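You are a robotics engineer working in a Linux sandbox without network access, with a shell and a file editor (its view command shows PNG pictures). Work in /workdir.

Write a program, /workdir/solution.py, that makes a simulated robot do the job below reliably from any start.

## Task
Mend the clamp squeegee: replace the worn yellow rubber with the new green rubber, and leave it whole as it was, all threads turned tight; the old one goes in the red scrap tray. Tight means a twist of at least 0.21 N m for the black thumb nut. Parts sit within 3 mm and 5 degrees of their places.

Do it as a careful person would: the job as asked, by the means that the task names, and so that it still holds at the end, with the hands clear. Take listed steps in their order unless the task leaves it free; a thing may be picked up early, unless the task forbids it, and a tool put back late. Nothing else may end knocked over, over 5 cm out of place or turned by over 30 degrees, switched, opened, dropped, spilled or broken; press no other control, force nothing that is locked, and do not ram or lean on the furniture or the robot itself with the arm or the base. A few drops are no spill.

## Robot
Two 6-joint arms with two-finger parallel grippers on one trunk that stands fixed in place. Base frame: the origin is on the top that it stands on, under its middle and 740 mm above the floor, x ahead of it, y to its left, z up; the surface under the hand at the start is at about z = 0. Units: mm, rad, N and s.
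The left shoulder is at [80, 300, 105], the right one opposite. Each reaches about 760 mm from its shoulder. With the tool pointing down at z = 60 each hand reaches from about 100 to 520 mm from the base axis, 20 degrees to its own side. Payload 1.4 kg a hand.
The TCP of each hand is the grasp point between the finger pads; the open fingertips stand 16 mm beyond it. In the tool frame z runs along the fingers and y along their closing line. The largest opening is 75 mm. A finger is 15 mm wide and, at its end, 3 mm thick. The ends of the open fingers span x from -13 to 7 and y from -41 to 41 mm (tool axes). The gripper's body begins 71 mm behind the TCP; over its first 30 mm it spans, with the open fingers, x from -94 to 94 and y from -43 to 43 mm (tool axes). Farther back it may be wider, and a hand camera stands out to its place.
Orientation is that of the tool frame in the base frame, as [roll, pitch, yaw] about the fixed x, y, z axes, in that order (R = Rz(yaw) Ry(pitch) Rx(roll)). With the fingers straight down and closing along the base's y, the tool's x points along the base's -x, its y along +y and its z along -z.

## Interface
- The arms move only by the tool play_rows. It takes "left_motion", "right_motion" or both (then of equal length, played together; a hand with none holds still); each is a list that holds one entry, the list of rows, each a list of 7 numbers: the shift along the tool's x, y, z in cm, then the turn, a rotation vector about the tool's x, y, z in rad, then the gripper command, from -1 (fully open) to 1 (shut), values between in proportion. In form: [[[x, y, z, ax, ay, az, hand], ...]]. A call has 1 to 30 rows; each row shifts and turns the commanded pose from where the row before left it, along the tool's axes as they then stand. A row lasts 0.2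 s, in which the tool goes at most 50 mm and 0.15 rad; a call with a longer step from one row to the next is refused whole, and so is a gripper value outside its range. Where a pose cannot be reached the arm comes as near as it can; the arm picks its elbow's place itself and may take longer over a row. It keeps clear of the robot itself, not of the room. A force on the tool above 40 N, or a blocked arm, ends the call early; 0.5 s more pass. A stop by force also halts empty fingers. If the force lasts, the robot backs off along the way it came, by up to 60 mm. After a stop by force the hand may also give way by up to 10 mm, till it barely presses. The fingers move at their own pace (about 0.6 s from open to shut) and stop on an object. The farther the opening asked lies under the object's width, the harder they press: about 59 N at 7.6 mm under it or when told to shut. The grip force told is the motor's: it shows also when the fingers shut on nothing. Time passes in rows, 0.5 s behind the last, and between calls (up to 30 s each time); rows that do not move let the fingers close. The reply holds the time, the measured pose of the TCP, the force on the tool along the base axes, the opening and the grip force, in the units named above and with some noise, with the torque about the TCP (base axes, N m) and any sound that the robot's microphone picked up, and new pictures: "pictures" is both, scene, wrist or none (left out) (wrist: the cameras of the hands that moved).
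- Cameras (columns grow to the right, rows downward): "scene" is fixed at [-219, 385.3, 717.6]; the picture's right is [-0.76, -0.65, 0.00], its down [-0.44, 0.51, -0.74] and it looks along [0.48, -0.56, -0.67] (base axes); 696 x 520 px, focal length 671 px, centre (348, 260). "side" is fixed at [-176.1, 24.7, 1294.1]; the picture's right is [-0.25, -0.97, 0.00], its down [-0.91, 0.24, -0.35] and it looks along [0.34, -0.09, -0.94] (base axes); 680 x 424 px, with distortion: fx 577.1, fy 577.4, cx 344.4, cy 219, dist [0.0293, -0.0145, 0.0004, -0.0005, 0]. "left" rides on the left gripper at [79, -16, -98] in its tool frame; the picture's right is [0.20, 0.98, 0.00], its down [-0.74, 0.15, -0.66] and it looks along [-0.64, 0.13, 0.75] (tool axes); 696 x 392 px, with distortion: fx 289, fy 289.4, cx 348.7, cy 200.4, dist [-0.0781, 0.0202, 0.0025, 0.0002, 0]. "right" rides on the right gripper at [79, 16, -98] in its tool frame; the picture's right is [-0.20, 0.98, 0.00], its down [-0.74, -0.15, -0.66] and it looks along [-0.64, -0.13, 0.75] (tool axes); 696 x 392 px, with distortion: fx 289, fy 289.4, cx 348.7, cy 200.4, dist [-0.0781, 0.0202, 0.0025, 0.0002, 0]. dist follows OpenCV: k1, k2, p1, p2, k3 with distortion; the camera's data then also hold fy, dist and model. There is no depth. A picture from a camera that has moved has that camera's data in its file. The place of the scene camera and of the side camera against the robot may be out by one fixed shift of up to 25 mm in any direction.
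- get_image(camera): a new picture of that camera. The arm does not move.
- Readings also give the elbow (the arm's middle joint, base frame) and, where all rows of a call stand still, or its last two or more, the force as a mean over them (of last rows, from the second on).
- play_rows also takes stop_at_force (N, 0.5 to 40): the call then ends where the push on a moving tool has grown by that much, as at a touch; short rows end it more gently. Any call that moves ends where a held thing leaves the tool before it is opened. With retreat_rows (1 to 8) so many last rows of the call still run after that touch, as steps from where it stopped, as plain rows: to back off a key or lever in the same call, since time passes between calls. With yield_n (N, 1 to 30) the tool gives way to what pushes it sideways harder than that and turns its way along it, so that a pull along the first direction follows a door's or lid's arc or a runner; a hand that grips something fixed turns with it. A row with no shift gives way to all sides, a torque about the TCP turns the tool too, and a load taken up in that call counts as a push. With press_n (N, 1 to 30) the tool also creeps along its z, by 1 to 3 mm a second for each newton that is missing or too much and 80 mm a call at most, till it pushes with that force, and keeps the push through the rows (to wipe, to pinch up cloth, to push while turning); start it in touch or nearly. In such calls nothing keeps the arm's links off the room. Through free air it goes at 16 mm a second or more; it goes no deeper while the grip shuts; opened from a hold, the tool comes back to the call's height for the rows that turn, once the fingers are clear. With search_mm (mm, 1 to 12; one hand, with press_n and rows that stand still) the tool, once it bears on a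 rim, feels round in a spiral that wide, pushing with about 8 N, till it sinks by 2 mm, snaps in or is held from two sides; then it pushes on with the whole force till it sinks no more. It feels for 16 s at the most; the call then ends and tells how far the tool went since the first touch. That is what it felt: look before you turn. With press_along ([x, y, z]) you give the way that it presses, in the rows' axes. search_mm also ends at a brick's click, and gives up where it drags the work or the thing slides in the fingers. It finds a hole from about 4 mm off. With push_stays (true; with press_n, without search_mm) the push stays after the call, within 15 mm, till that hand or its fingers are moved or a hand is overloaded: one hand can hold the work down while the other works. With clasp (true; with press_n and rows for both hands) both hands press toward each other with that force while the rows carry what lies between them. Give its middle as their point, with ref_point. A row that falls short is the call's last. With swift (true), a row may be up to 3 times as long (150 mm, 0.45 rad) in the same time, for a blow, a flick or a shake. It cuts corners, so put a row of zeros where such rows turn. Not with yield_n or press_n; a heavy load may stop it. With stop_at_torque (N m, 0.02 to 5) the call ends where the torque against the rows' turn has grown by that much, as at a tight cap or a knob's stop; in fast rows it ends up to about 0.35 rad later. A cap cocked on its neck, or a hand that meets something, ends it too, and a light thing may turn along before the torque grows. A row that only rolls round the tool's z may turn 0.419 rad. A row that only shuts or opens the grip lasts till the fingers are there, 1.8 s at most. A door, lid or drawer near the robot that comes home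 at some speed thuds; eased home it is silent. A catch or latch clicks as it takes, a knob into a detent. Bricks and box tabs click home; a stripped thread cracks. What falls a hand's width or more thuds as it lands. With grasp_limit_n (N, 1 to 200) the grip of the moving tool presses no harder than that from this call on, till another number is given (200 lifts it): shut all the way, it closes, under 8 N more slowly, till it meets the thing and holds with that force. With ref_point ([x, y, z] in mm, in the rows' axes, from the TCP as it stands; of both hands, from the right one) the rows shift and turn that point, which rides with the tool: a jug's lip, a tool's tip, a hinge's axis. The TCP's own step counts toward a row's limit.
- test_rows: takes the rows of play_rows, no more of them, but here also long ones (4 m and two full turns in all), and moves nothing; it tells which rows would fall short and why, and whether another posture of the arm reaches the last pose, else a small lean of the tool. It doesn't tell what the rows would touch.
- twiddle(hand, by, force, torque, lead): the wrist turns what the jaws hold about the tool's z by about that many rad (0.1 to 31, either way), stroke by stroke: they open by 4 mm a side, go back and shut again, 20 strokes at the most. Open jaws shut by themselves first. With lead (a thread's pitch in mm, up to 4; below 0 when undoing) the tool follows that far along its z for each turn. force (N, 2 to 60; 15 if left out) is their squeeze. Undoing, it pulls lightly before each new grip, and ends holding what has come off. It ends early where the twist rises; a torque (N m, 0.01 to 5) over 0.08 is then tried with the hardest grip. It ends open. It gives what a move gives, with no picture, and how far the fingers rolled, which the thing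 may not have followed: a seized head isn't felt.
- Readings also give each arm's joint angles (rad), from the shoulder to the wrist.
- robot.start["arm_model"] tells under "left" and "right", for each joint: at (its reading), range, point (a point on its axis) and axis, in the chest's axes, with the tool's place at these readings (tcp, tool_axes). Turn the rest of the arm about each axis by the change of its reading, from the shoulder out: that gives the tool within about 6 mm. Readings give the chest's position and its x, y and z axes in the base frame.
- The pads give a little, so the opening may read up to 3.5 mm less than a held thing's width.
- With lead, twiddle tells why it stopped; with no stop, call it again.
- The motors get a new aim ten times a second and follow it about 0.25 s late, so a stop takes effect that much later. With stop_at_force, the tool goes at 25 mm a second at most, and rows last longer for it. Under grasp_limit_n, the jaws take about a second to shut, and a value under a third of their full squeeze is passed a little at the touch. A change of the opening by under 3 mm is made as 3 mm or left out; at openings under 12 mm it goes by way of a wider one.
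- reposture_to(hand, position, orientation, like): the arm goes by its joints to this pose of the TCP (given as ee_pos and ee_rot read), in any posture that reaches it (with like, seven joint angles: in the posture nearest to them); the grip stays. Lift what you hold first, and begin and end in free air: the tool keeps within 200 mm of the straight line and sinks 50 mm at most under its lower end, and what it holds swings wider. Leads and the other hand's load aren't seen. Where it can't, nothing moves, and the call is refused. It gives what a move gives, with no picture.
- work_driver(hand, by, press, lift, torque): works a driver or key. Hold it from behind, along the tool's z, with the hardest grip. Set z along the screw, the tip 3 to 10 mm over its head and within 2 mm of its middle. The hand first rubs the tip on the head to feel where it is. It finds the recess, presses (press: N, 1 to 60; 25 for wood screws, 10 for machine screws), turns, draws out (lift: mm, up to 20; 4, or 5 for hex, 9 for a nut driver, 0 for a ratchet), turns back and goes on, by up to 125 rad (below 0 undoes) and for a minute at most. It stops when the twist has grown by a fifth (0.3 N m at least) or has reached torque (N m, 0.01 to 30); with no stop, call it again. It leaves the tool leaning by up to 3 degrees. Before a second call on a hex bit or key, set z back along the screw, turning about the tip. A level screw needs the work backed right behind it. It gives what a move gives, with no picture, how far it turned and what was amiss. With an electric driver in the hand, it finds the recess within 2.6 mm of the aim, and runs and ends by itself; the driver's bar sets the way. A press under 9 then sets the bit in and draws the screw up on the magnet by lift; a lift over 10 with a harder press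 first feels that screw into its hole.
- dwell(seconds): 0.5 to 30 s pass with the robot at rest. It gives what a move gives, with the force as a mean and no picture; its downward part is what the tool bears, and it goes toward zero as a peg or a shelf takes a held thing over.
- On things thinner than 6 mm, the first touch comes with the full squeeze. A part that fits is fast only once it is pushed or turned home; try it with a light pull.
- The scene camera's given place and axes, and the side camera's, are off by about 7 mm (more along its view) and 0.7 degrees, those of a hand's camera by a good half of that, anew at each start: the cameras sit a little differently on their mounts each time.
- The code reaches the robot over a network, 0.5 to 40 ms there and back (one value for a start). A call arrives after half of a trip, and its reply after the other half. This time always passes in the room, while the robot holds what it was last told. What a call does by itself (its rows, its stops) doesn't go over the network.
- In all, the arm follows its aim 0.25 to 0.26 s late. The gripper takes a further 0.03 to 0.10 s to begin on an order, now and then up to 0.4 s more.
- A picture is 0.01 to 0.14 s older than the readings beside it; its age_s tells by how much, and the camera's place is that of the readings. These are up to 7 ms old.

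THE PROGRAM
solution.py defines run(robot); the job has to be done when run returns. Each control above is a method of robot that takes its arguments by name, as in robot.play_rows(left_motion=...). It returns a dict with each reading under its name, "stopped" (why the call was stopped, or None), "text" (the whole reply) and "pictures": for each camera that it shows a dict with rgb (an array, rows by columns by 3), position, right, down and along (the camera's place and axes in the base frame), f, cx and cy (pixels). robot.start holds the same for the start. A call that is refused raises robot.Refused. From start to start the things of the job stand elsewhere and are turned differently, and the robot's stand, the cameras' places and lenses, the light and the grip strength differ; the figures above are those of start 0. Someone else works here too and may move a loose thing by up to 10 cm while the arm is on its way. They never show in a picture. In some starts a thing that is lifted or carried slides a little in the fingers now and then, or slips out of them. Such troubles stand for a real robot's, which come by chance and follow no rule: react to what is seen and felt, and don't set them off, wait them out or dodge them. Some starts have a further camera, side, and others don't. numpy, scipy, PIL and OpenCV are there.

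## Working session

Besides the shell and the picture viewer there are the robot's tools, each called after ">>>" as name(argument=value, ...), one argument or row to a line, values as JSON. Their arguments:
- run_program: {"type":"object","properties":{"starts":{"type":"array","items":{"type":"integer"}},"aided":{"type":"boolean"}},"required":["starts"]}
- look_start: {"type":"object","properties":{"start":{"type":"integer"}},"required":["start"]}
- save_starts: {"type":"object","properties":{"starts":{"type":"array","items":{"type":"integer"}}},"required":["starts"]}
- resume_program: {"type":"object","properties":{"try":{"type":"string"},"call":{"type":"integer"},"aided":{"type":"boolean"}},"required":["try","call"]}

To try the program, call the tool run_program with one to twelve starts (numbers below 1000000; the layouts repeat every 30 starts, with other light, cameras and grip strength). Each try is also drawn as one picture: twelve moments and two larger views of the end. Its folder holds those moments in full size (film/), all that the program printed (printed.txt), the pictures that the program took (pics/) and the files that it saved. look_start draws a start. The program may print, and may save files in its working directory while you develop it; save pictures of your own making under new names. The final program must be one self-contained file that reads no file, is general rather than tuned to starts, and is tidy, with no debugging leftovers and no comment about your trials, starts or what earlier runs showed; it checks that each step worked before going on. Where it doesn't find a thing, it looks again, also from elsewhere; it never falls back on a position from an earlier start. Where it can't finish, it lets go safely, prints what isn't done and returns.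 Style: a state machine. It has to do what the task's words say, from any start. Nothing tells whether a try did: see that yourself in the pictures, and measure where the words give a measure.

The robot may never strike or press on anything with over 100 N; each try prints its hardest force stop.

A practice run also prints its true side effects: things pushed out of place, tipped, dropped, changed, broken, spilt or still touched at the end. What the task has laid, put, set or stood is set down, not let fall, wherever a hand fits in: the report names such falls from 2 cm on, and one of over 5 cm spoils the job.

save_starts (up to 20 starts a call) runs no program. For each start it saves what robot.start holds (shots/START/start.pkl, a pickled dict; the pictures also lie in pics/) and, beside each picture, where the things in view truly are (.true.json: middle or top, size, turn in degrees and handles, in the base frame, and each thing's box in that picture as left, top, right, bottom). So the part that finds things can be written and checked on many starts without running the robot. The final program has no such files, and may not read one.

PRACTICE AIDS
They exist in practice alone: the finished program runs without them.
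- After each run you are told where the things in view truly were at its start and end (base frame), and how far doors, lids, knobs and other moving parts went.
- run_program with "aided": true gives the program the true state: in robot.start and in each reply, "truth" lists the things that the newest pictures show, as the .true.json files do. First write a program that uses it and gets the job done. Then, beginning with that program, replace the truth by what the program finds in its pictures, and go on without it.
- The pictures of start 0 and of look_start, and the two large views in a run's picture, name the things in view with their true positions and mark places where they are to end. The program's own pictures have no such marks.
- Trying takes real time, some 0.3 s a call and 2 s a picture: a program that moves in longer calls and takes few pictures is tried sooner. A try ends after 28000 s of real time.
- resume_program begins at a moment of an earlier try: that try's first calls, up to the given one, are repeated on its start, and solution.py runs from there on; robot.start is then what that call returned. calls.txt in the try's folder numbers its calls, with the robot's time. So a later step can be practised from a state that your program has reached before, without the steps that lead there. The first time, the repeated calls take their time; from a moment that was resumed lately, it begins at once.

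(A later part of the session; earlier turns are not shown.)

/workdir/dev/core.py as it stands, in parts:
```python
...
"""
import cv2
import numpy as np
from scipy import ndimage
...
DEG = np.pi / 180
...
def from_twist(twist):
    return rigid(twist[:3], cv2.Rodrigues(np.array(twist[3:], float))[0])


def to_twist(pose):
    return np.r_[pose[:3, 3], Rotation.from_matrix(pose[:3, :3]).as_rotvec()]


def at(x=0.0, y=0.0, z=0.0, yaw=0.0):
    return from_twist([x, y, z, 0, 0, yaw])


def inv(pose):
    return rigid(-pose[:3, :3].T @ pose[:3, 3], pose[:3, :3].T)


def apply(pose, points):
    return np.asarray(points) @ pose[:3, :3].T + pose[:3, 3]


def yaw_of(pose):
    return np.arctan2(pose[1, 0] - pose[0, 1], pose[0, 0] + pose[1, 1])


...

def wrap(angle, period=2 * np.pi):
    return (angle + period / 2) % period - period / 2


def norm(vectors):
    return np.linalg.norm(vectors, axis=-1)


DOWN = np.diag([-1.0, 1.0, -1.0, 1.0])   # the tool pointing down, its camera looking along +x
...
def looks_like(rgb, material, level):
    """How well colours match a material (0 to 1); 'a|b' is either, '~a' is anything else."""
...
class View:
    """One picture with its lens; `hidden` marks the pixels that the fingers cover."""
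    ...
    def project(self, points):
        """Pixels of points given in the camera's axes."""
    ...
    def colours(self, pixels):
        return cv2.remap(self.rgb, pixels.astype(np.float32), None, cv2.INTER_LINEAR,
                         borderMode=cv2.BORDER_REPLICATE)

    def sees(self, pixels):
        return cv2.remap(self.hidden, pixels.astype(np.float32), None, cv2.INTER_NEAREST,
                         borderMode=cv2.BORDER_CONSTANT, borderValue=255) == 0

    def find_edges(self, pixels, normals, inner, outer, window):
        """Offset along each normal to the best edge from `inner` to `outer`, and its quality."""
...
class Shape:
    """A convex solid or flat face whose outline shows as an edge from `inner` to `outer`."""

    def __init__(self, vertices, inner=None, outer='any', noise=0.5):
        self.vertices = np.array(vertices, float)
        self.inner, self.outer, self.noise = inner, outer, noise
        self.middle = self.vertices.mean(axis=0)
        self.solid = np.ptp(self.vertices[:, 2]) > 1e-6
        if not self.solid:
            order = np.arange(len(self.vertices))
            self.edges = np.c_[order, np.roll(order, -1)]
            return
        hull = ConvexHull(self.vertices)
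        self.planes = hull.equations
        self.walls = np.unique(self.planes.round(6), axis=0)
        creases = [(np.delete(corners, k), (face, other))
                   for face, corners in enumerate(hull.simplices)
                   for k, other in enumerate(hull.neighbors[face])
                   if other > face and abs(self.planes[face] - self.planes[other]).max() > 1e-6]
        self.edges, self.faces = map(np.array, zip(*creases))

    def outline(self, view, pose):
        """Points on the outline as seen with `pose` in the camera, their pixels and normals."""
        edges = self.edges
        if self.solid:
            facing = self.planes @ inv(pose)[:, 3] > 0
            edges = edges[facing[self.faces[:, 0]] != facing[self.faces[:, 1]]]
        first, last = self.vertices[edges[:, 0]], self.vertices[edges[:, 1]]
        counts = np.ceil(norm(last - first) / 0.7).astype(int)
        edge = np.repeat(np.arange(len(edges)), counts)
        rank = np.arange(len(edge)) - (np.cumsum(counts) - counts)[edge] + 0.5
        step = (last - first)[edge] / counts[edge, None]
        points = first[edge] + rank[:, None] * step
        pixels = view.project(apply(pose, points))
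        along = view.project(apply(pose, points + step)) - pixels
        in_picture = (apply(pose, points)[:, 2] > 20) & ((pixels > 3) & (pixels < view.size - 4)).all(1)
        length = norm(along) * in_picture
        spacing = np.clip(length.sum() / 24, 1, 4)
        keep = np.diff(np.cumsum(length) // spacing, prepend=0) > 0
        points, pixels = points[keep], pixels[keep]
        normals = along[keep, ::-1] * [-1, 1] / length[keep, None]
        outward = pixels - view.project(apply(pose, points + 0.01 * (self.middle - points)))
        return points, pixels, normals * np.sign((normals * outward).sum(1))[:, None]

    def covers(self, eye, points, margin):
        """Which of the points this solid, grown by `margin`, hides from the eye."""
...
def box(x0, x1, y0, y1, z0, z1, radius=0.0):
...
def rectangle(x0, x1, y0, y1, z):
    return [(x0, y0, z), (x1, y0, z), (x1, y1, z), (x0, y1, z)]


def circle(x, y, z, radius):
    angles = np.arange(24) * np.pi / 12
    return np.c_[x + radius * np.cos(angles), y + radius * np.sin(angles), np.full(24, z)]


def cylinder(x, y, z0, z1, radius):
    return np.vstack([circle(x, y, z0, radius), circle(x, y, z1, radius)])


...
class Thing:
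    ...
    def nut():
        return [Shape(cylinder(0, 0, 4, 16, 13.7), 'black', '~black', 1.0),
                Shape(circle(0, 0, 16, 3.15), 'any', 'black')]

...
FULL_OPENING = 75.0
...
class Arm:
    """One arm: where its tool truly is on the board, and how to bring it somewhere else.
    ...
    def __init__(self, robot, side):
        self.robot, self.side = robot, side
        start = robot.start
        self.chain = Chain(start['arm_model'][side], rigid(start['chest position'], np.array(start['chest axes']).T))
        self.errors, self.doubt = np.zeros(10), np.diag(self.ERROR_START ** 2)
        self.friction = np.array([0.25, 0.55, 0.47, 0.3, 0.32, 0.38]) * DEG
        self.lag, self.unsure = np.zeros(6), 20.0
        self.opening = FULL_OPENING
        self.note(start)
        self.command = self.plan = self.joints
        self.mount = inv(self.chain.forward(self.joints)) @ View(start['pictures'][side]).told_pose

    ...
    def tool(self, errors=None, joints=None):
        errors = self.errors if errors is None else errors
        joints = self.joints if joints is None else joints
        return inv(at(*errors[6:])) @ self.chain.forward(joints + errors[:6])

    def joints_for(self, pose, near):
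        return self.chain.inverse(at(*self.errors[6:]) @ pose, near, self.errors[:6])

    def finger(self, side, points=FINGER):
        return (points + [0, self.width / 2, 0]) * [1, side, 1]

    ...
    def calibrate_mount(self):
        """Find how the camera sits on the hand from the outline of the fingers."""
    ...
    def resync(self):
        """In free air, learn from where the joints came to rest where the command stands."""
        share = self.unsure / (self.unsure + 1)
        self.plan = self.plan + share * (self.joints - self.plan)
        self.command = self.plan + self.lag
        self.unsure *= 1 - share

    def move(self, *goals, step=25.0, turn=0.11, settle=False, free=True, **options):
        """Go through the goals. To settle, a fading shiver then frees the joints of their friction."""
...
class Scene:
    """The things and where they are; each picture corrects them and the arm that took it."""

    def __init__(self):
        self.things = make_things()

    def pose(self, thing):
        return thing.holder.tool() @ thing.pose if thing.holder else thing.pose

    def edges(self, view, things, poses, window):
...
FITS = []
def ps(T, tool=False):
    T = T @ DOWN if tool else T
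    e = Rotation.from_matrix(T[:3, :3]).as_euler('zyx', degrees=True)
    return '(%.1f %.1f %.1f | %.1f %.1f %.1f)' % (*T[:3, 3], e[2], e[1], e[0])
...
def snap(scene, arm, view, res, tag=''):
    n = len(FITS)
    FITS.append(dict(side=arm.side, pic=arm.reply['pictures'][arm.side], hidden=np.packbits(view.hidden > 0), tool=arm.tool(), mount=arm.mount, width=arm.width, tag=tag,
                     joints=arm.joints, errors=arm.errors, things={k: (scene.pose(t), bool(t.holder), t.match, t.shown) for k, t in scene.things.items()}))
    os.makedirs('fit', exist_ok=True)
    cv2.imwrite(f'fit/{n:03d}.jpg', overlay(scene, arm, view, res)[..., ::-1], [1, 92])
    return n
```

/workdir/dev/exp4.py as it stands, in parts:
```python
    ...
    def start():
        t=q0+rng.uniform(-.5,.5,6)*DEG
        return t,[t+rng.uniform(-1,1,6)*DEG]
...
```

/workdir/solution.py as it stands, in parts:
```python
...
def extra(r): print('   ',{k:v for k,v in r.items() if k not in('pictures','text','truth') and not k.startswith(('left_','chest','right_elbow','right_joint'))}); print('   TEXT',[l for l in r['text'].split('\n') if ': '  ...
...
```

View /workdir/tmp/m.png

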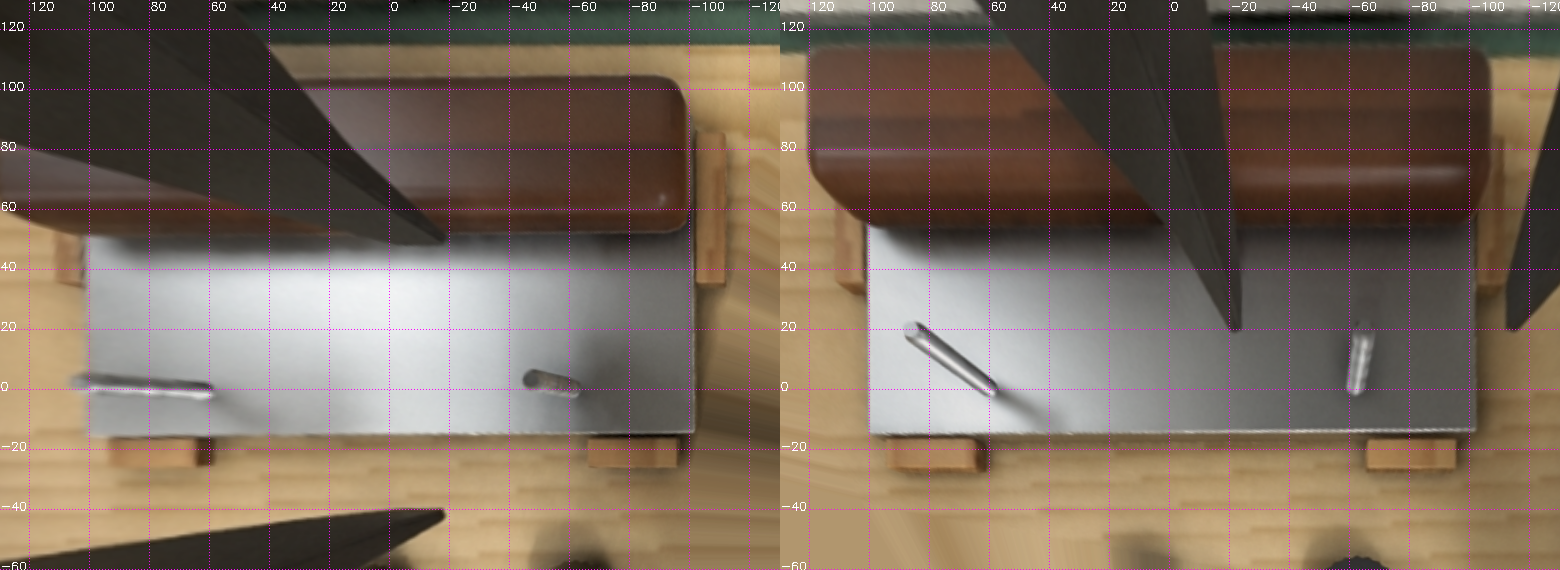

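```bash
cd /workdir/dev && python3 - <<'E'
s=open('src/b_vision.py').read()
s=s.replace('''    def __init__(self, vertices, inner=None, outer='any', noise=0.5):
        self.vertices = np.array(vertices, float)
        self.inner, self.outer, self.noise = inner, outer, noise
        self.middle = self.vertices.mean(axis=0)
        self.solid = np.ptp(self.vertices[:, 2]) > 1e-6
        if not self.solid:''','''    def __init__(self, vertices, inner=None, outer='any', noise=0.5, hollow=False):
        self.vertices = np.array(vertices, float)
        self.inner, self.outer, self.noise = inner, outer, noise
        self.middle = self.vertices.mean(axis=0)
        self.flat = np.ptp(self.vertices[:, 2]) < 1e-6
        self.solid = not (self.flat or hollow)
        if self.flat:''')
s=s.replace("""        if self.solid:
            facing""","""        if not self.flat:
            facing""")
open('src/b_vision.py','w').write(s)
s=open('src/a_geom.py').read()
s=s.replace('''def wrap(''','''def raised(pose, height):
    """The pose, lifted to that height if it is lower."""
    return at(z=max(0.0, height - pose[2, 3])) @ pose


def wrap(''').replace("import cv2\n","from enum import Enum\n\nimport cv2\n")
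open('src/a_geom.py','w').write(s)
s=open('src/d_arm.py').read()
s=s.replace('''    def finger(self''','''    def aim(self):
        return self.tool(joints=self.plan)

    def bearing(self, pose):
        """The direction on the board from the arm's foot to a place: the middle of the wrist's range."""
        way = pose[:3, 3] - apply(inv(at(*self.errors[6:])), self.chain.points[0])
        return np.arctan2(way[1], way[0])

    def reaches(self, pose):
        near = np.r_[self.bearing(pose) + self.errors[9], self.rest[1:]]
        miss = to_twist(inv(pose) @ self.tool(joints=self.joints_for(pose, near)))
        return norm(miss[:3]) < 3 and norm(miss[3:]) < 6 * DEG

    def finger(self''')
s=s.replace("self.command = self.plan = self.joints","self.command = self.plan = self.rest = self.joints\n        self.load, self.located = None, False")
open('src/d_arm.py','w').write(s)
E
cat > src/c_things.py <<'E'
# ---------------------------------------------------------------- the things of the job

BOARD_TOP, PLATE_TOP, RUBBER_TOP, BAR_TOP, STUD_TOP = 9.0, 17.0, 26.0, 38.0, 46.0
BOARD_SIZE = (-160, 120, -370, 370)
TRAY_FLOOR = 4.0
STUDS = (-60.0, 60.0)


def spread(xy, z, tilt, yaw):
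    """Covariance of a pose from its deviations in mm and degrees."""
    return np.diag(np.square([xy, xy, z, tilt * DEG, tilt * DEG, yaw * DEG])) + 1e-12 * np.eye(6)


class Thing:
    """A rigid thing: its shapes, and the `mark` (a material and a face) to find it by from afar."""

    def __init__(self, name, pose, mark, shapes):
        self.name, self.pose, self.mark, self.shapes = name, pose, mark, shapes
        self.corners = np.vstack([shape.vertices for shape in shapes])
        self.doubt = spread(0.5, 0, 0, 0.3)
        self.holder = None   # while an arm holds it, `pose` is given in that arm's tool frame
        self.match = 0.0     # how well the last picture bore out its outline, from 0 to 1

    @property
    def seen(self):
        return self.match > 0.33

    def place(self):
        return self.holder.tool() @ self.pose if self.holder else self.pose

    def unsettle(self, xy, z, tilt, yaw):
        self.doubt = self.doubt + spread(xy, z, tilt, yaw)

    def judge(self, points, on_hole, fitting):
        """Sides, ends and holes each have to fit, or a shift along its length would pass unnoticed."""
        on_end = abs(points[:, 1]) > max(self.corners[:, 1].max() - 4, 50)
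        groups = [group for group in (on_hole, on_end, ~on_hole & ~on_end) if group.sum() >= 8]
        self.match = min(fitting[group].mean() for group in groups) if len(points) >= 24 else 0.0


class Board(Thing):
    def __init__(self):
        face = rectangle(*BOARD_SIZE, BOARD_TOP)
        cleats = [box(x0, x1, side * y0, side * y1, BOARD_TOP, 15) for side in (-1, 1)
                  for x0, x1, y0, y1 in ((-26.5, -16.5, 65, 95), (35, 85, 101.5, 111.5))]
        rests = [box(x - 8, x + 8, 303, 347, BOARD_TOP, PLATE_TOP) for x in (-90, 50)]
        super().__init__('board', at(), ('wood', face),
                         [Shape(face, 'wood', 'mat', 0.4), *map(Shape, cleats + rests)])
        self.doubt = spread(0, 0, 0, 0)

    def unsettle(self, xy, z, tilt, yaw):
        """The board is the frame of all places."""

    def judge(self, points, on_hole, fitting):
        self.match = fitting.mean() if len(points) >= 24 else 0.0


class Handle(Thing):
    def __init__(self):
        studs = [Shape(cylinder(0, y, PLATE_TOP, STUD_TOP, 2.8)) for y in STUDS]
        super().__init__('handle', at(), ('brown', rectangle(49, 90, -100, 100, 35)), [
            Shape(box(48.7, 89.6, -99.7, 99.7, 18.5, 38.4, 6.6), 'brown', '~brown', 1.2),
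            Shape(rectangle(-15, 90, -100, 100, PLATE_TOP - 0.2), 'metal', '~metal'),
            Shape(box(-15, 90, -100, 100, BOARD_TOP, PLATE_TOP)), Shape(box(50, 91, -99, 99, 16, 25)), *studs])


class Tray(Thing):
    def __init__(self):
        walls = [box(*extent, 0, 21.5) for side in (-1, 1)
                 for extent in ((side * 50, side * 54, -122, 122), (-52, 52, side * 120, side * 124))]
        super().__init__('scrap tray', at(-20, -270, BOARD_TOP, -np.pi / 2), ('red', rectangle(-55, 55, -125, 125, 16)), [
            Shape(box(-55.2, 55.2, -125.3, 125.3, 0, 22, 3.4), 'red', '~red', 1.0, hollow=True),
            Shape(box(-52, 52, -122, 122, 1, TRAY_FLOOR)), *map(Shape, walls)])


class Part(Thing):
    """A thing to pick up; its origin is on its underside, in the middle between its holes."""

    def __init__(self, name, pose, mark, shapes, grasp, width, squeeze):
        super().__init__(name, pose, mark, shapes)
        self.grasp, self.width, self.squeeze = grasp @ DOWN, width, squeeze


class Rubber(Part):
    def __init__(self, name, pose, colour):
        holes = [Shape(circle(0, y, 9, 3.75), 'any', colour, 0.8) for y in STUDS]
        super().__init__(name, pose, (colour, rectangle(-35, 15, -100, 100, 9)),
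                         [Shape(box(-35, 15, -100, 100, 0, 9), colour, '~' + colour), *holes],
                         at(-10, -5, 16.5, np.pi / 2), 48.5, 20)


class Bar(Part):
    def __init__(self):
        face = rectangle(-14, 14, -100, 100, 11.8)
        holes = [Shape(circle(0, y, 11.9, 3.7), 'any', 'metal') for y in STUDS]
        super().__init__('clamp bar', at(z=RUBBER_TOP), ('metal', face),
                         [Shape(box(-14, 14, -100, 100, 0, 12)), Shape(face, 'metal'), *holes],
                         at(0, -5, 17.5, np.pi / 2), 27.5, 40)


class Nut(Part):
    def __init__(self, name, stud):
        super().__init__(name, at(0, stud, BAR_TOP), ('black', circle(0, 0, 12, 15)), [
            Shape(cylinder(0, 0, 4.7, 15.7, 13.7), 'black', '~black', 0.8),
            Shape(cylinder(0, 0, 0, 4.7, 7)), Shape(circle(0, 0, 16, 3.15), 'any', 'black')],
            at(z=19), 27.0, 15)
        self.stud = stud


E
cat > src/e_scene.py <<'E'
# ---------------------------------------------------------------- what the cameras tell

NARROW, WIDE, WIDEST = (8, 4, 2.5), (20, 12, 6, 3, 2.5), (40, 30, 20, 12, 8, 4, 2.5)


def spot(sights, marks, area, yaws, cell, count=1):
    """The likeliest poses of a pattern of marks within an area, in the frame of the cameras' poses.

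    The pictures are laid flat at each mark's height, and the pattern is tried at every place and yaw.
    """
    reach = int(max(norm(np.array(face)[:, :2]).max() for _, face in marks) / cell) + 8
    xs, ys = [np.arange(low - reach * cell, high + reach * cell, cell) for low, high in (area[:2], area[2:])]
    ground = np.dstack(np.meshgrid(xs, ys))
    plans = []
    for material, face in marks:
        votes, voters = 0, 0
        for view, camera in sights:
            points = apply(inv(camera), np.insert(ground, 2, face[0][2], axis=2))
            pixels = view.project(points)
            shown = view.sees(pixels) & (points[..., 2] > 20)
            votes += shown * (1.3 * looks_like(view.colours(pixels), material, view.level) - 0.3)
            voters += shown
        plans.append(np.float32(votes / np.maximum(voters, 1)))
    best, best_yaw = -np.inf, 0
    for yaw in yaws:
        score = 0
        for plan, (_, face) in zip(plans, marks):
            stencil = np.zeros((2 * reach + 1,) * 2, np.float32)
            cv2.fillPoly(stencil, [np.int32(16 * (apply(at(yaw=yaw), face)[:, :2] / cell + reach))], 1, shift=4)
            rim = cv2.dilate(stencil, np.ones((9, 9), np.uint8)) - stencil
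            score += cv2.matchTemplate(plan, stencil - 0.6 * rim, cv2.TM_CCORR) / stencil.sum() / len(marks)
        best, best_yaw = np.maximum(best, score), np.where(score > best, yaw, best_yaw)
    found = []
    for _ in range(count):
        row, column = np.unravel_index(np.argmax(best), best.shape)
        if best[row, column] > 0.1:
            found.append(at(xs[column + reach], ys[row + reach], 0, best_yaw[row, column]))
        cv2.circle(best, (int(column), int(row)), int(18 / cell), -1, -1)
    return found


def footprint(points, margin=0.0):
    hull = cv2.convexHull(np.float32(points[:, :2]))
    return cv2.convexHull(np.float32(hull + circle(0, 0, 0, margin)[::3, :2]).reshape(-1, 2)) if margin else hull


class Scene:
    """The things and where they are; each picture corrects them and the arm that took it."""

    def __init__(self, things):
        self.things = things

    def floor(self, part, pose, margin):
        """The height of the highest other thing within `margin` of the part at that pose."""
        outline = footprint(apply(pose, part.corners), margin)
        solids = [apply(thing.pose, shape.vertices) for thing in self.things if thing is not part
                  for shape in thing.shapes if shape.solid]
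        return max([BOARD_TOP] + [solid[:, 2].max() for solid in solids
                                  if cv2.intersectConvexConvex(outline, footprint(solid))[0] > 0])

    def edges(self, view, thing, poses, window):
        """A thing's visible outline points, the edges found for them, normals, weights and hole flags."""
        pose = poses[thing]
        parts = [(np.zeros((0, 3)), np.zeros((0, 2)), np.zeros((0, 2)), np.zeros(0), np.zeros(0, bool))]
        for shape in thing.shapes:
            if not shape.inner:
                continue
            points, pixels, normals = shape.outline(view, pose)
            if not len(points):
                continue
            shown = view.sees(pixels[None])[0]
            for other, other_pose in poses.items():
                back = inv(other_pose)
                behind = apply(back @ pose, points)
                for cover in other.shapes:
                    if cover.solid and cover is not shape and not (shape.hollow and other is thing):
                        shown &= ~cover.covers(back[:3, 3], behind, -0.4 if other is thing else 0.6)
            if shown.any():
                points, pixels, normals = points[shown], pixels[shown], normals[shown]
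                offsets, quality = view.find_edges(pixels, normals, shape.inner, shape.outer, window)
                weights = quality * (quality > 0.2) / shape.noise ** 2
                parts.append((points, pixels + offsets[:, None] * normals, normals, weights,
                              np.full(len(points), shape.inner == 'any')))
        return [np.concatenate(column) for column in zip(*parts)]

    def fit(self, arm, view, windows=NARROW, only=None):
        """Correct the arm's errors and all things' poses, or `only` one thing's, by a hand picture."""
        things = [only] if only else self.things
        blocks = [slice(10 + 6 * k, 16 + 6 * k) for k in range(len(things))]
        size = 10 + 6 * len(things)
        root = np.zeros((size, size))
        if not only:
            root[:10, :10] = np.linalg.cholesky(arm.doubt + np.diag(arm.ERROR_DRIFT ** 2))
        for thing, block in zip(things, blocks):
            root[block, block] = np.linalg.cholesky(thing.doubt)

        def place(change):
            camera = arm.tool(arm.errors + change[:10]) @ arm.mount
            poses = {thing: inv(arm.mount if thing.holder else camera) @ thing.pose for thing in self.things}
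            poses.update({thing: poses[thing] @ from_twist(change[block]) for thing, block in zip(things, blocks)})
            return camera, poses

        def linearise(change, found):
            camera, poses = place(change)
            motion = np.array([to_twist(inv(camera) @ arm.tool(arm.errors + change[:10] + 1e-5 * unit) @ arm.mount)
                               for unit in np.eye(10)]).T * 1e5
            misses, slopes = [], []
            for thing, block, (points, pixels, normals, *_) in zip(things, blocks, found):
                seen = apply(poses[thing], points)
                miss = ((view.project(seen) - pixels) * normals).sum(1)
                pull = np.array([((view.project(seen + 1e-3 * unit) - pixels) * normals).sum(1) - miss
                                 for unit in np.eye(3)]).T * 1e3
                own = pull @ poses[thing][:3, :3]
                slope = np.zeros((len(points), size))
                slope[:, block] = np.c_[own, np.cross(points, own)]
                if not thing.holder:
                    slope[:, :10] = -np.c_[pull, np.cross(seen, pull)] @ motion
                misses.append(miss)
                slopes.append(slope)
            return misses, np.vstack(slopes) @ root

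        state = np.zeros(size)
        for window in windows:
            poses = place(root @ state)[1]
            found = [self.edges(view, thing, poses, window) for thing in things]
            trust = 0.15 * np.concatenate([edges[3] for edges in found])
            for tolerance in (window / 2, window / 4, window / 5):
                misses, slopes = linearise(root @ state, found)
                miss = np.concatenate(misses)
                weighted = slopes.T * trust / (1 + (miss / max(tolerance, 0.7)) ** 2) ** 2
                information = weighted @ slopes + np.eye(size)
                state = state - np.linalg.solve(information, weighted @ miss + state)
        change, doubt = root @ state, root @ np.linalg.solve(information, root.T)
        misses = linearise(change, found)[0]
        for thing, block, miss, (points, _, _, weights, on_hole) in zip(things, blocks, misses, found):
            thing.judge(points, on_hole, (abs(miss) < 1.2) & (weights > 0))
            if thing.seen:
                thing.pose, thing.doubt = thing.pose @ from_twist(change[block]), doubt[block, block]
        if not only and any(thing.seen and not thing.holder for thing in things):
            arm.errors, arm.doubt = arm.errors + change[:10], doubt[:10, :10]
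        return things, found, misses

    def try_poses(self, arm, view, thing, guesses, doubt):
        """Fit a thing from each of the guesses and keep the best fit; tells whether one held."""
        results = [(0.0, thing.pose, thing.doubt)]
        for guess in guesses:
            thing.pose, thing.doubt = guess, doubt
            self.fit(arm, view, WIDE, only=thing)
            if thing.seen:
                results.append((thing.match, thing.pose, thing.doubt))
            if thing.match > 0.8:
                break
        thing.match, thing.pose, thing.doubt = max(results, key=lambda result: result[0])
        return thing.seen


E
sed -i 's/        self.solid = not (self.flat or hollow)/        self.hollow, self.solid = hollow, not (self.flat or hollow)/' src/b_vision.py
cat src/[a-e]_*.py dbg.py > core.py
cat > t3.py <<'E'
from core import *
import json
things=[Board(),Handle(),Tray(),Rubber('old',at(z=17),'yellow'),Rubber('new',at(-20,335,17,np.pi/2),'green')]
marks=[(t.mark[0],apply(t.pose,t.mark[1])) for t in things]
for n in range(20):
    s=pickle.load(open(f'../shots/{n}/start.pkl','rb'))
    T={t['name']:t for t in json.load(open(f'../shots/{n}/pics/000_side.true.json'))['things'] if 'centre' in t}
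    c=T['clamp bar']['centre']; yaw=T['clamp bar']['yaw']+90; out=[]; t0=time.time()
    for cams in (('scene','side','left','right'),('scene','left','right'),('left','right')):
        V=[View(s['pictures'][k]) for k in cams]
        f=spot([(v,v.told_pose) for v in V],marks,(100,550,-400,400),np.arange(-45,46,3)*DEG,6.)
        out.append(np.round([f[0][0,3]-c[0],f[0][1,3]-c[1],yaw_of(f[0])/DEG-yaw]) if f else None)
    print(n,*out,round(time.time()-t0,1))
E
python3 t3.py
```

```text
0 [10.  9. -1.] [10.  3. -1.] [ 4. -3.  2.] 1.1
1 [ 5.  8. -1.] [ 5. 14. -1.] [ 5. -4. -4.] 1.1
2 [-15.   6.  -1.] [-9.  0. -1.] [ 9. 12. -4.] 1.1
3 [10.  1.  1.] [ 22. -11.   1.] [-2. -5. -2.] 1.1
4 [-5.  1.  0.] [-5.  7.  0.] [ 7.  7. -3.] 1.1
5 [ 4. 13.  0.] [-2. 19.  0.] [ 4. 13. -3.] 1.1
6 [-31. -13.   1.] [-31.  -7.   1.] [ 5. -1. -2.] 1.0
7 [-10.  10.   0.] [-4. 16.  0.] [ 8. -2.  0.] 1.1
8 [-17. -19.   1.] [-23. -19.   1.] [-5. -7.  1.] 1.0
9 [ 6.  8. -1.] [ 6.  8. -1.] [-12. -10.  -1.] 1.0
10 [-1. -6.  1.] [-1.  0.  1.] [ 5.  0. -2.] 1.0
11 [ -2. -12.   0.] [ -8. -12.   0.] [10. -6.  0.] 1.1
12 [20.  1.  0.] [20. -5.  0.] [-4. -5. -3.] 1.1
13 [-42.  19.  -3.] [-54.  25.  -9.] [-6.  1.  0.] 1.1
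14 [-10.  15.  -2.] [-10.   9.   1.] [ 8. -3. -2.] 1.1
15 [-8.  6.  1.] [-2.  0.  1.] [ 4.  0. -2.] 1.1
16 [  0. -16.   0.] [ 12. -10.   0.] [ 6. -4. -3.] 1.1
17 [ 0. 15. -1.] [ 0. 15. -1.] [ 6. -3. -1.] 1.1
18 [-29.   5.   0.] [-29.   5.   0.] [13. -1. -3.] 1.0
19 [ 6. -7.  1.] [ 6. -7.  1.] [ 0. -7.  1.] 1.1
```

```bash
cd /workdir/dev && cat > src/f_handling.py <<'E'
# ---------------------------------------------------------------- looking, picking up, setting down

CLEAR_HEIGHT = 80.0   # at this height the fingertips pass over everything on the board
OUTLOOKS = {'right': [at(-45, 0, 125, 0.5), at(-70, -190, 130, 0.0), at(-110, 60, 135, 1.0), at(-120, -60, 140, 1.6)],
            'left': [at(-60, 250, 125, -0.5), at(-90, 200, 125, -1.1), at(-40, 310, 120, -1.2)]}


class Setback(Exception):
    """A step did not work out."""


class Bench:
    """The two arms and the things on the board, with the skills that all steps share."""

    def __init__(self, robot):
        self.robot = robot
        self.right, self.left = Arm(robot, 'right'), Arm(robot, 'left')
        self.board, self.handle, self.tray, self.bar = Board(), Handle(), Tray(), Bar()
        self.old = Rubber('worn rubber', at(z=PLATE_TOP), 'yellow')
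        self.new = Rubber('new rubber', at(-20, 335, PLATE_TOP, np.pi / 2), 'green')
        self.nuts = [Nut('right nut', STUDS[0]), Nut('left nut', STUDS[1])]
        self.scene = Scene([self.board, self.handle, self.tray, self.old, self.new, self.bar, *self.nuts])

    def look(self, arm, windows=NARROW):
        """Bring the arm's and the things' places up to date from the hand camera."""
        view = arm.view()
        for thing in self.scene.things:
            thing.unsettle(*((0.7, 0.7, 1, 0.5) if thing.holder else (0.8, 0, 0, 0.4)))
        self.scene.fit(arm, view, windows)
        if not any(thing.seen and not thing.holder for thing in self.scene.things):
            self.scene.fit(arm, view, WIDE)
        return view

    def find_board(self, arm):
        """Tie an arm to the board: roughly by the colours, then closely by the outlines."""
        marks = [(thing.mark[0], apply(thing.pose, thing.mark[1]))
                 for thing in (self.board, self.handle, self.tray, self.old, self.new)]
        for number, outlook in enumerate(OUTLOOKS[arm.side] * 2):
            views = [View(picture) for camera, picture in self.robot.start['pictures'].items()
                     if number % 2 or camera in ('left', 'right')]
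            rough = spot([(view, view.told_pose) for view in views], marks, (100, 550, -400, 400),
                         np.arange(-45, 46, 3) * DEG, 6.0)
            if not rough:
                continue
            arm.assume_board(rough[0])
            arm.move(outlook @ DOWN, opening=FULL_OPENING, look=True)
            if arm.calibrate_mount() < 0.55:
                continue
            view = arm.view()
            for shift in spot([(view, arm.tool() @ arm.mount)], marks, (-70, 70, -70, 70), np.arange(-10, 11) * DEG, 3.0):
                arm.assume_board(rough[0] @ shift)
            self.scene.fit(arm, view, WIDEST)
            if self.board.match > 0.6 and self.handle.seen and self.old.seen:
                arm.located = True
                return
        raise Setback(f'the {arm.side} hand does not see the squeegee on its board')

    def use(self, arm):
        """Have the other arm out of the way."""
        self.withdraw(self.left if arm is self.right else self.right)

    def withdraw(self, arm):
        if abs(arm.plan - arm.rest).max() > 0.15:
            self.travel(arm, arm.tool(joints=arm.rest))

    def travel(self, arm, goal, **options):
        """Bring the empty hand over a place, clear of everything on the way."""
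        here = arm.aim()
        way_up = [raised(here, CLEAR_HEIGHT)] * 2 if here[2, 3] < CLEAR_HEIGHT - 4 else []
        if arm.move(*way_up, raised(goal, CLEAR_HEIGHT), **options):
            raise Setback(f'the {arm.side} arm was stopped on its way')

    def search(self, arm, thing):
        """Look for a thing all over the hand camera's picture."""
        view = arm.view()
        yaws = [0] if isinstance(thing, Nut) else np.arange(0, 360, 3) * DEG
        places = spot([(view, arm.tool() @ arm.mount)], [thing.mark], (-260, 160, -420, 440), yaws, 3.0, count=4)
        places += [place @ at(-20, yaw=np.pi) for place in places if isinstance(thing, Rubber)]
        guesses = [at(z=self.scene.floor(thing, place, 0)) @ place for place in places]
        return self.scene.try_poses(arm, view, thing, guesses, spread(6, 4, 2, 3))

    def find(self, thing):
        """Make sure where a thing is, looking from one outlook after the other."""
        for arm in sorted((self.right, self.left), key=lambda arm: norm(arm.foot() - thing.pose[:3, 3])):
            self.use(arm)
            for outlook in sorted(OUTLOOKS[arm.side], key=lambda pose: norm(pose[:3, 3] - thing.pose[:3, 3])):
                self.travel(arm, outlook @ DOWN, opening=FULL_OPENING, look=True)
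                self.look(arm)
                if thing.seen or self.search(arm, thing):
                    return
        raise Setback(f'the {thing.name} is nowhere to be seen')

    def watch(self, arm, thing):
        """Take a look in which the thing has to show where it is thought to be."""
        self.check_grip(arm)
        view = self.look(arm)
        shifts = (0, -12, 12, -25, 25) if thing.holder else (0,)
        doubt = spread(3, 3, 5, 2) if thing.holder else spread(3, 1, 0.5, 2)
        if not (thing.seen or self.scene.try_poses(arm, view, thing, [thing.pose @ at(y=y) for y in shifts], doubt)):
            raise Setback(f'the {thing.name} is not where it was')

    def check_grip(self, arm):
        if arm.load and abs(arm.width - arm.load.width) > 4.5:
            raise Setback(f'the {arm.load.name} is not in the fingers')

    def align(self, arm, thing, goal, tolerance):
        """Move and look in turns until the tool stands at `goal()`, which follows the thing."""
        for _ in range(5):
            arm.move(goal(), step=8, settle=True, look=True)
            self.watch(arm, thing)
            miss = to_twist(inv(goal()) @ arm.tool())
            if max(norm(miss[:2]), abs(miss[2]) / 3, abs(miss[5]) * 60) < tolerance:
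                return

    def grasp_for(self, arm, part, goal):
        """How the arm can hold the part both where it lies and at its goal, if it can."""
        if isinstance(part, Nut):
            part.pose = part.pose @ at(yaw=arm.bearing(part.pose) - yaw_of(part.pose))
        grasps = [part.grasp @ at(yaw=yaw) for yaw in (0, np.pi)]
        return next((grasp for grasp in grasps if arm.reaches(part.pose @ grasp) and arm.reaches(goal @ grasp)), None)

    def pick(self, arm, part, goal):
        """Grip a part where it lies, in a way that suits its goal."""
        self.use(arm)
        grasp = self.grasp_for(arm, part, goal)
        if grasp is None:
            raise Setback(f'the {part.name} is out of reach')
        self.travel(arm, part.pose @ grasp, opening=part.width + 17, look=True)
        self.watch(arm, part)
        self.align(arm, part, lambda: at(z=18) @ part.pose @ grasp, 2.0)
        self.align(arm, part, lambda: part.pose @ grasp, 0.9)
        arm.play([], opening=0, look=True, grasp_limit_n=part.squeeze)
        self.take(arm, part)
        self.watch(arm, part)

    def take(self, arm, part):
        part.pose, part.holder, arm.load = inv(arm.tool()) @ part.pose, arm, part
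        part.unsettle(1, 0.5, 1, 1)
        arm.unsure += 10

    def lift(self, arm, height):
        """Draw the held part straight up until all of it is above that height."""
        part = arm.load
        for _ in range(4):
            missing = height - apply(part.place(), part.corners)[:, 2].min()
            if missing <= 0:
                return arm.resync()
            arm.move(at(z=missing + 5) @ arm.aim(), step=3, free=False, look=True)
            self.watch(arm, part)
        raise Setback(f'the {part.name} does not come up')

    def carry(self, arm, goal):
        """Carry the held part to above its goal, never higher than what lies beneath calls for."""
        part = arm.load
        self.lift(arm, self.scene.floor(part, part.place(), 8) + 3)
        start = part.place()
        tool_yaws = [yaw_of(pose @ inv(part.pose) @ DOWN) for pose in (start, goal)]
        way, turn = goal[:2, 3] - start[:2, 3], tool_yaws[1] - tool_yaws[0]
        shares = np.linspace(0, 1, 2 + int(max(norm(way) / 10, abs(turn) / 0.08)))
        places = [at(*(start[:2, 3] + share * way), 0, yaw_of(start) + share * turn) for share in shares]
        floors = ndimage.maximum_filter1d([self.scene.floor(part, place, 8) for place in places], 3)
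        heights = (floors - 10 * abs(np.subtract.outer(*[np.arange(len(floors))] * 2))).max(axis=1) + 9
        arm.move(*[at(z=height) @ place @ inv(part.pose) for height, place in zip(heights, places)], look=True)
        self.watch(arm, part)

    def set_down(self, arm, goal):
        """Lower the held part until it rests at its goal, and let go."""
        part = arm.load
        arm.move(at(z=7) @ goal @ inv(part.pose), step=6)
        for press in (3, 7):
            self.check_grip(arm)
            arm.move(at(z=-press) @ goal @ inv(part.pose), step=2.5, free=False, look=True)
            self.watch(arm, part)
            if part.place()[2, 3] < goal[2, 3] + 2:
                return self.release(arm, goal[2, 3])
        raise Setback(f'the {part.name} does not come to rest')

    def release(self, arm, height):
        """Open, rise, and see the part lie flat at that height."""
        part, place = arm.load, arm.load.place()
        part.pose, part.holder, arm.load = at(*place[:2, 3], height, yaw_of(place)), None, None
        part.doubt = spread(1.5, 0, 0, 1)
        arm.play([], opening=part.width + 14)
        arm.unsure += 10
        self.travel(arm, arm.aim(), step=10, look=True)
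        self.watch(arm, part)

    def free_place(self, part, wanted):
        """The place on the board nearest to the wanted one with room round it for the fingers."""
        low, high = np.reshape(BOARD_SIZE, (2, 2)).T
        for shift in sorted(((x, y) for x in range(-90, 91, 15) for y in range(-150, 151, 15)), key=norm):
            place = at(*shift) @ wanted
            corners = apply(place, part.corners)[:, :2]
            if (((corners > low + 8) & (corners < high - 8)).all() and self.scene.floor(part, place, 18) == BOARD_TOP
                    and 150 < norm(self.right.foot() - place[:3, 3]) < 420):
                return place
        raise Setback(f'there is no room for the {part.name}')


E
cat > src/g_job.py <<'E'
# ---------------------------------------------------------------- the job

PITCH = 1.0          # of the studs' thread
HALF_STROKE = 1.65   # the wrist turns a nut from this far on one side of its middle to the other
NUT_OPENING = 39.0


class State(Enum):
    SURVEY = 'find the squeegee'
    UNDO_RIGHT_NUT = 'take off the right nut'
    UNDO_LEFT_NUT = 'take off the left nut'
    REMOVE_BAR = 'lift off the clamp bar'
    SCRAP_OLD = 'lay the worn rubber in the scrap tray'
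    FIT_NEW = 'put the new rubber on the studs'
    FIT_BAR = 'put the clamp bar back'
    START_RIGHT_NUT = 'start the right nut'
    START_LEFT_NUT = 'start the left nut'
    TIGHTEN_LEFT_NUT = 'tighten the left nut'
    TIGHTEN_RIGHT_NUT = 'tighten the right nut'
    INSPECT = 'check the mended squeegee'
    DONE = 'done'


class Job(Bench):
    def __init__(self, robot):
        super().__init__(robot)
        self.state = State.SURVEY
        self.on_studs = {self.old, self.bar, *self.nuts}

    def step(self):
        right_nut, left_nut = self.nuts
        action, *arguments = {
            State.SURVEY: (self.survey,),
            State.UNDO_RIGHT_NUT: (self.remove_nut, right_nut),
            State.UNDO_LEFT_NUT: (self.remove_nut, left_nut),
            State.REMOVE_BAR: (self.remove_bar,),
            State.SCRAP_OLD: (self.scrap_old,),
            State.FIT_NEW: (self.fit_strip, self.new, PLATE_TOP),
            State.FIT_BAR: (self.fit_strip, self.bar, RUBBER_TOP),
            State.START_RIGHT_NUT: (self.start_nut, right_nut),
            State.START_LEFT_NUT: (self.start_nut, left_nut),
            State.TIGHTEN_LEFT_NUT: (self.tighten_nut, left_nut),
            State.TIGHTEN_RIGHT_NUT: (self.tighten_nut, right_nut),
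            State.INSPECT: (self.inspect,)}[self.state]
        for attempt in range(3):
            try:
                action(*arguments)
                break
            except Setback as setback:
                print('SETBACK', setback)
                if self.right.load or self.left.load or attempt == 2:
                    raise
                part = next(t for t in self.scene.things if t.name in str(setback))
                self.find(part)
        states = list(State)
        self.state = states[states.index(self.state) + 1]

    def survey(self):
        for arm in (self.left, self.right):
            self.use(arm)
            self.find_board(arm)

    def over_nut(self, nut, turn=0.0, rise=0.0):
        return at(*nut.pose[:3, 3], self.right.bearing(nut.pose) + turn) @ at(z=rise) @ nut.grasp

    def reach_nut(self, nut):
        """Bring the open fingers round a nut on its stud."""
        arm = self.right
        self.use(arm)
        self.travel(arm, self.over_nut(nut), opening=NUT_OPENING + 5, look=True)
        self.watch(arm, nut)
        self.align(arm, nut, lambda: self.over_nut(nut), 0.9)

    def grip_nut(self, nut, turn, squeeze, look):
        arm = self.right
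        arm.play([], opening=NUT_OPENING)
        arm.move(self.over_nut(nut, turn), turn=0.36, swift=True, free=False, look=look)
        if look:
            nut.unsettle(0, 0.5, 0, 0)
            self.watch(arm, nut)
            if norm((self.over_nut(nut) - arm.tool())[:3, 3]) > 1.8:
                self.align(arm, nut, lambda: self.over_nut(nut, turn), 0.9)
        arm.play([], opening=0, grasp_limit_n=squeeze)
        if abs(arm.width - nut.width) > 3:
            raise Setback(f'the {nut.name} is not in the fingers')

    def turn_nut(self, angle, rise=0.0):
        """Turn the gripped nut about its axis, following its thread."""
        arm = self.right
        goal = at(z=PITCH * angle / (2 * np.pi) + rise) @ arm.aim() @ at(yaw=-angle)
        arm.move(goal, turn=0.3, swift=True, free=False, rest=2)

    def comes_off(self):
        """Pull at the gripped nut, too lightly to lift the squeegee; tells whether it followed."""
        arm = self.right
        aim, height = arm.aim(), arm.tool()[2, 3]
        arm.move(raised(aim, height + 8), free=False, rest=2)
        if arm.tool()[2, 3] > height + 4:
            return True
        arm.move(aim, free=False)
        return False

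    def remove_nut(self, nut):
        arm = self.right
        self.reach_nut(nut)
        for stroke in range(24):
            self.grip_nut(nut, -HALF_STROKE, 45 if nut.pose[2, 3] < BAR_TOP + 0.9 else nut.squeeze, stroke % 4 == 3)
            self.turn_nut(2 * HALF_STROKE)
            nut.pose = at(z=PITCH * HALF_STROKE / np.pi) @ nut.pose
            in_hand = inv(arm.tool()) @ nut.pose
            if stroke >= 8 and self.comes_off():
                break
        else:
            raise Setback(f'the {nut.name} does not come off')
        nut.pose = arm.tool() @ at(z=in_hand[2, 3]) @ DOWN
        self.take(arm, nut)
        self.on_studs.discard(nut)
        goal = self.free_place(nut, at(-70, nut.stud / 2 - 20, BOARD_TOP))
        goal = goal @ at(yaw=arm.bearing(goal))
        self.carry(arm, goal)
        self.set_down(arm, goal)

    def move_part(self, arm, part, goal):
        self.pick(arm, part, goal)
        self.carry(arm, goal)
        self.on_studs.discard(part)
        self.set_down(arm, goal)

    def remove_bar(self):
        self.move_part(self.right, self.bar, self.free_place(self.bar, at(-20, -165, BOARD_TOP, -np.pi / 2)))

    def scrap_old(self):
        self.find(self.tray)
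        self.move_part(self.right, self.old, self.tray.pose @ at(10, 0, TRAY_FLOOR))

    def fit_strip(self, part, height):
        arm = self.right
        seat = self.handle.pose @ at(z=height)
        if self.grasp_for(arm, part, seat) is None:
            self.move_part(self.left, part, self.free_place(part, at(-100, 140, BOARD_TOP)))
        self.pick(arm, part, seat)
        self.carry(arm, seat @ at(-30))
        self.carry(arm, self.handle.pose)

        def over(z):
            return self.handle.pose @ at(z=z) @ inv(part.pose)

        for _ in range(4):
            self.align(arm, part, lambda: over(STUD_TOP + 4), 0.5)
            arm.move(over(STUD_TOP - 7), step=1.5, free=False, look=True)
            self.watch(arm, part)
            if apply(part.place(), [(0, y, 0) for y in STUDS])[:, 2].max() < STUD_TOP - 3:
                break
        else:
            raise Setback(f'the {part.name} does not go on the studs')
        arm.move(over(height - 4), step=2, free=False, look=True)
        self.watch(arm, part)
        if part.place()[2, 3] > height + 3:
            raise Setback(f'the {part.name} sticks on the studs')
        self.release(arm, height)
        self.on_studs.add(part)

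    def start_nut(self, nut):
        arm = self.right
        stud = self.handle.pose @ at(0, nut.stud, STUD_TOP)
        yaw = arm.bearing(stud)

        def over(z, turn):
            return self.handle.pose @ at(0, nut.stud, z, yaw + turn) @ inv(nut.pose)

        self.pick(arm, nut, stud @ at(yaw=yaw))
        self.carry(arm, stud @ at(yaw=yaw))
        arm.move(over(STUD_TOP + 6, HALF_STROKE))
        self.align(arm, nut, lambda: over(STUD_TOP + 3, HALF_STROKE), 0.5)
        arm.move(over(STUD_TOP - 6, HALF_STROKE), step=1.5, free=False, look=True)
        self.watch(arm, nut)
        self.turn_nut(-2 * HALF_STROKE)
        self.watch(arm, nut)
        arm.move(raised(arm.aim(), arm.tool()[2, 3]), free=False)
        if self.comes_off():
            raise Setback(f'the {nut.name} does not take the thread')
        self.release(arm, nut.place()[2, 3])
        self.on_studs.add(nut)

    def tighten_nut(self, nut):
        arm = self.right
        self.reach_nut(nut)
        for stroke in range(13):
            self.grip_nut(nut, HALF_STROKE, nut.squeeze, stroke % 4 == 3)
            self.turn_nut(-2 * HALF_STROKE)
            nut.pose = raised(at(z=-PITCH * HALF_STROKE / np.pi) @ nut.pose, BAR_TOP)
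            if abs(arm.reply['right_moment'][2]) > 0.17:
                break
        self.grip_nut(nut, HALF_STROKE, 200, True)
        for _ in range(30 if nut.stud < 0 else 0):
            arm.move(arm.aim() @ at(yaw=0.1), free=False, rest=2)
        arm.play([], opening=NUT_OPENING)

    def inspect(self):
        self.find(self.bar)
        self.withdraw(self.right)


def run(robot):
    job = Job(robot)
    while job.state is not State.DONE:
        job.step()
E
python3 - <<'E'
s=open('src/d_arm.py').read()
s=s.replace('''    def bearing(self, pose):''','''    def assume_board(self, pose):
        self.errors = np.r_[np.zeros(6), pose[:3, 3], yaw_of(pose)]
        self.doubt = np.diag(self.ERROR_START ** 2)

    def foot(self):
        return apply(inv(at(*self.errors[6:])), self.chain.points[0] * [1, 1, 0])

    def bearing(self, pose):''').replace("way = pose[:3, 3] - apply(inv(at(*self.errors[6:])), self.chain.points[0])","way = pose[:3, 3] - self.foot()")
s=s.replace("        self.errors, self.doubt = np.zeros(10), np.diag(self.ERROR_START ** 2)\n","        self.assume_board(at())\n")
open('src/d_arm.py','w').write(s)
s=open('dbg.py').read()
s=s.replace("things={k: (scene.pose(t), bool(t.holder), t.match, t.shown) for k, t in scene.things.items()}","things={t.name: (t.place(), bool(t.holder), t.match) for t in scene.things}")
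s=s.replace("""    os.makedirs('fit', exist_ok=True)
""","""    os.makedirs('fit', exist_ok=True)
    pickle.dump(FITS[-1], open(f'fit/{n:03d}.pkl', 'wb')); FITS[-1] = None
""").replace("s=1.5","s=1.25")
open('dbg.py','w').write(s)
E
cat > hooks.py <<'E'
import sys, types, traceback
SHORT = {'board': 'B', 'handle': 'H', 'scrap tray': 'T', 'worn rubber': 'old', 'new rubber': 'new', 'clamp bar': 'bar', 'right nut': 'n0', 'left nut': 'n1'}
_fit, _play = Scene.fit, Arm.play
def callers(skip=('fit', 'look', 'watch', 'move', 'play', 'step', 'run', 'main', '<lambda>', 'callers', 'work')):
    return '/'.join([f.name for f in traceback.extract_stack() if f.filename.endswith('solution.py') and f.name not in skip][-2:])
def fit(self, arm, view, windows=NARROW, only=None):
    res = _fit(self, arm, view, windows, only)
    if only: print('      try', SHORT[only.name], ps(only.place()), '%.2f' % only.match); return res
    n = snap(self, arm, view, res)
    print(f'  #{n}', ps(arm.tool(), 1), ' '.join(f'{SHORT[t.name]}:{t.match:.2f}' for t, f in zip(res[0], res[1]) if len(f[0]) >= 24),
          ('load' + ps(arm.load.place()) + ' in' + ps(arm.load.grasp @ arm.load.pose) + ' H' + ps(self.things[1].pose)) if arm.load else '')
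    return res
def play(self, commands, *a, **k):
    out = _play(self, commands, *a, **k); r = self.reply; s = self.side
    print(f"{r['time_s']:.0f} c{NCALL[0]} {s[0]} {callers()}", ps(self.tool(), 1), 'd', ps(inv(self.aim() @ DOWN) @ self.tool(), 1), 'F', np.round(r.get(s + '_mean force', self.force), 1), 'Mz', r[s + '_moment'][2], 'w', self.width, r[s + '_grasp_force'],
          'STOP ' + str(out) if out else '', ' '.join(f'{k}={v}' for k, v in r.items() if 'sound' in k or 'heard' in k))
    return out
Scene.fit, Arm.play = fit, play
NCALL = [0]
class Counting:
    def __init__(s, robot): s.r = robot; s.start = robot.start; s.Refused = robot.Refused
    def __getattr__(s, name):
        f = getattr(s.r, name)
        def g(**k): NCALL[0] += 1; return f(**k)
        return g
def attach(job, robot): job.robot = job.left.robot = job.right.robot = robot
_step = Job.step
def step(self):
    robot = self.robot; attach(self, None); pickle.dump((self, NCALL[0], robot.start), open(f'cp_{NCALL[0]:03d}_{self.state.name}.pkl', 'wb')); attach(self, robot)
    print('=====', self.state.name, 'call', NCALL[0])
    if self.state.name == UNTIL: raise SystemExit
    return _step(self)
Job.step = step
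def run(robot):
    m = types.ModuleType(__name__); m.__dict__.update(globals()); sys.modules[__name__] = m
    robot = Counting(robot)
    if RESUME:
        job, NCALL[0], robot.start = pickle.load(open(RESUME, 'rb')); attach(job, robot)
    else: job = Job(robot)
    try: main(job)
    except SystemExit: pass
    finally: print('.' * 100 + '\n' + (' ' * 2000 if QUIET else ''))
def main(job):
    while job.state is not State.DONE: job.step()
E
cat > build.sh <<'E'
#!/bin/bash
# usage: build.sh [RESUME_PKL] [UNTIL] [extra.py]
cd /workdir/dev
cat src/[a-z]_*.py dbg.py > core.py
( cat src/[a-z]_*.py dbg.py hooks.py $3; echo "RESUME='$1'; UNTIL='$2'; QUIET=${QUIET:-0}" ) > ../solution.py
python3 -m pyflakes ../solution.py 2>/dev/null | head; python3 -c "import ast;ast.parse(open('/workdir/solution.py').read())"
E
chmod +x build.sh; ./build.sh; df -h /workdir | tail -1
```

```text
/dev/vda        252G  2.0G   80G   3% /
```

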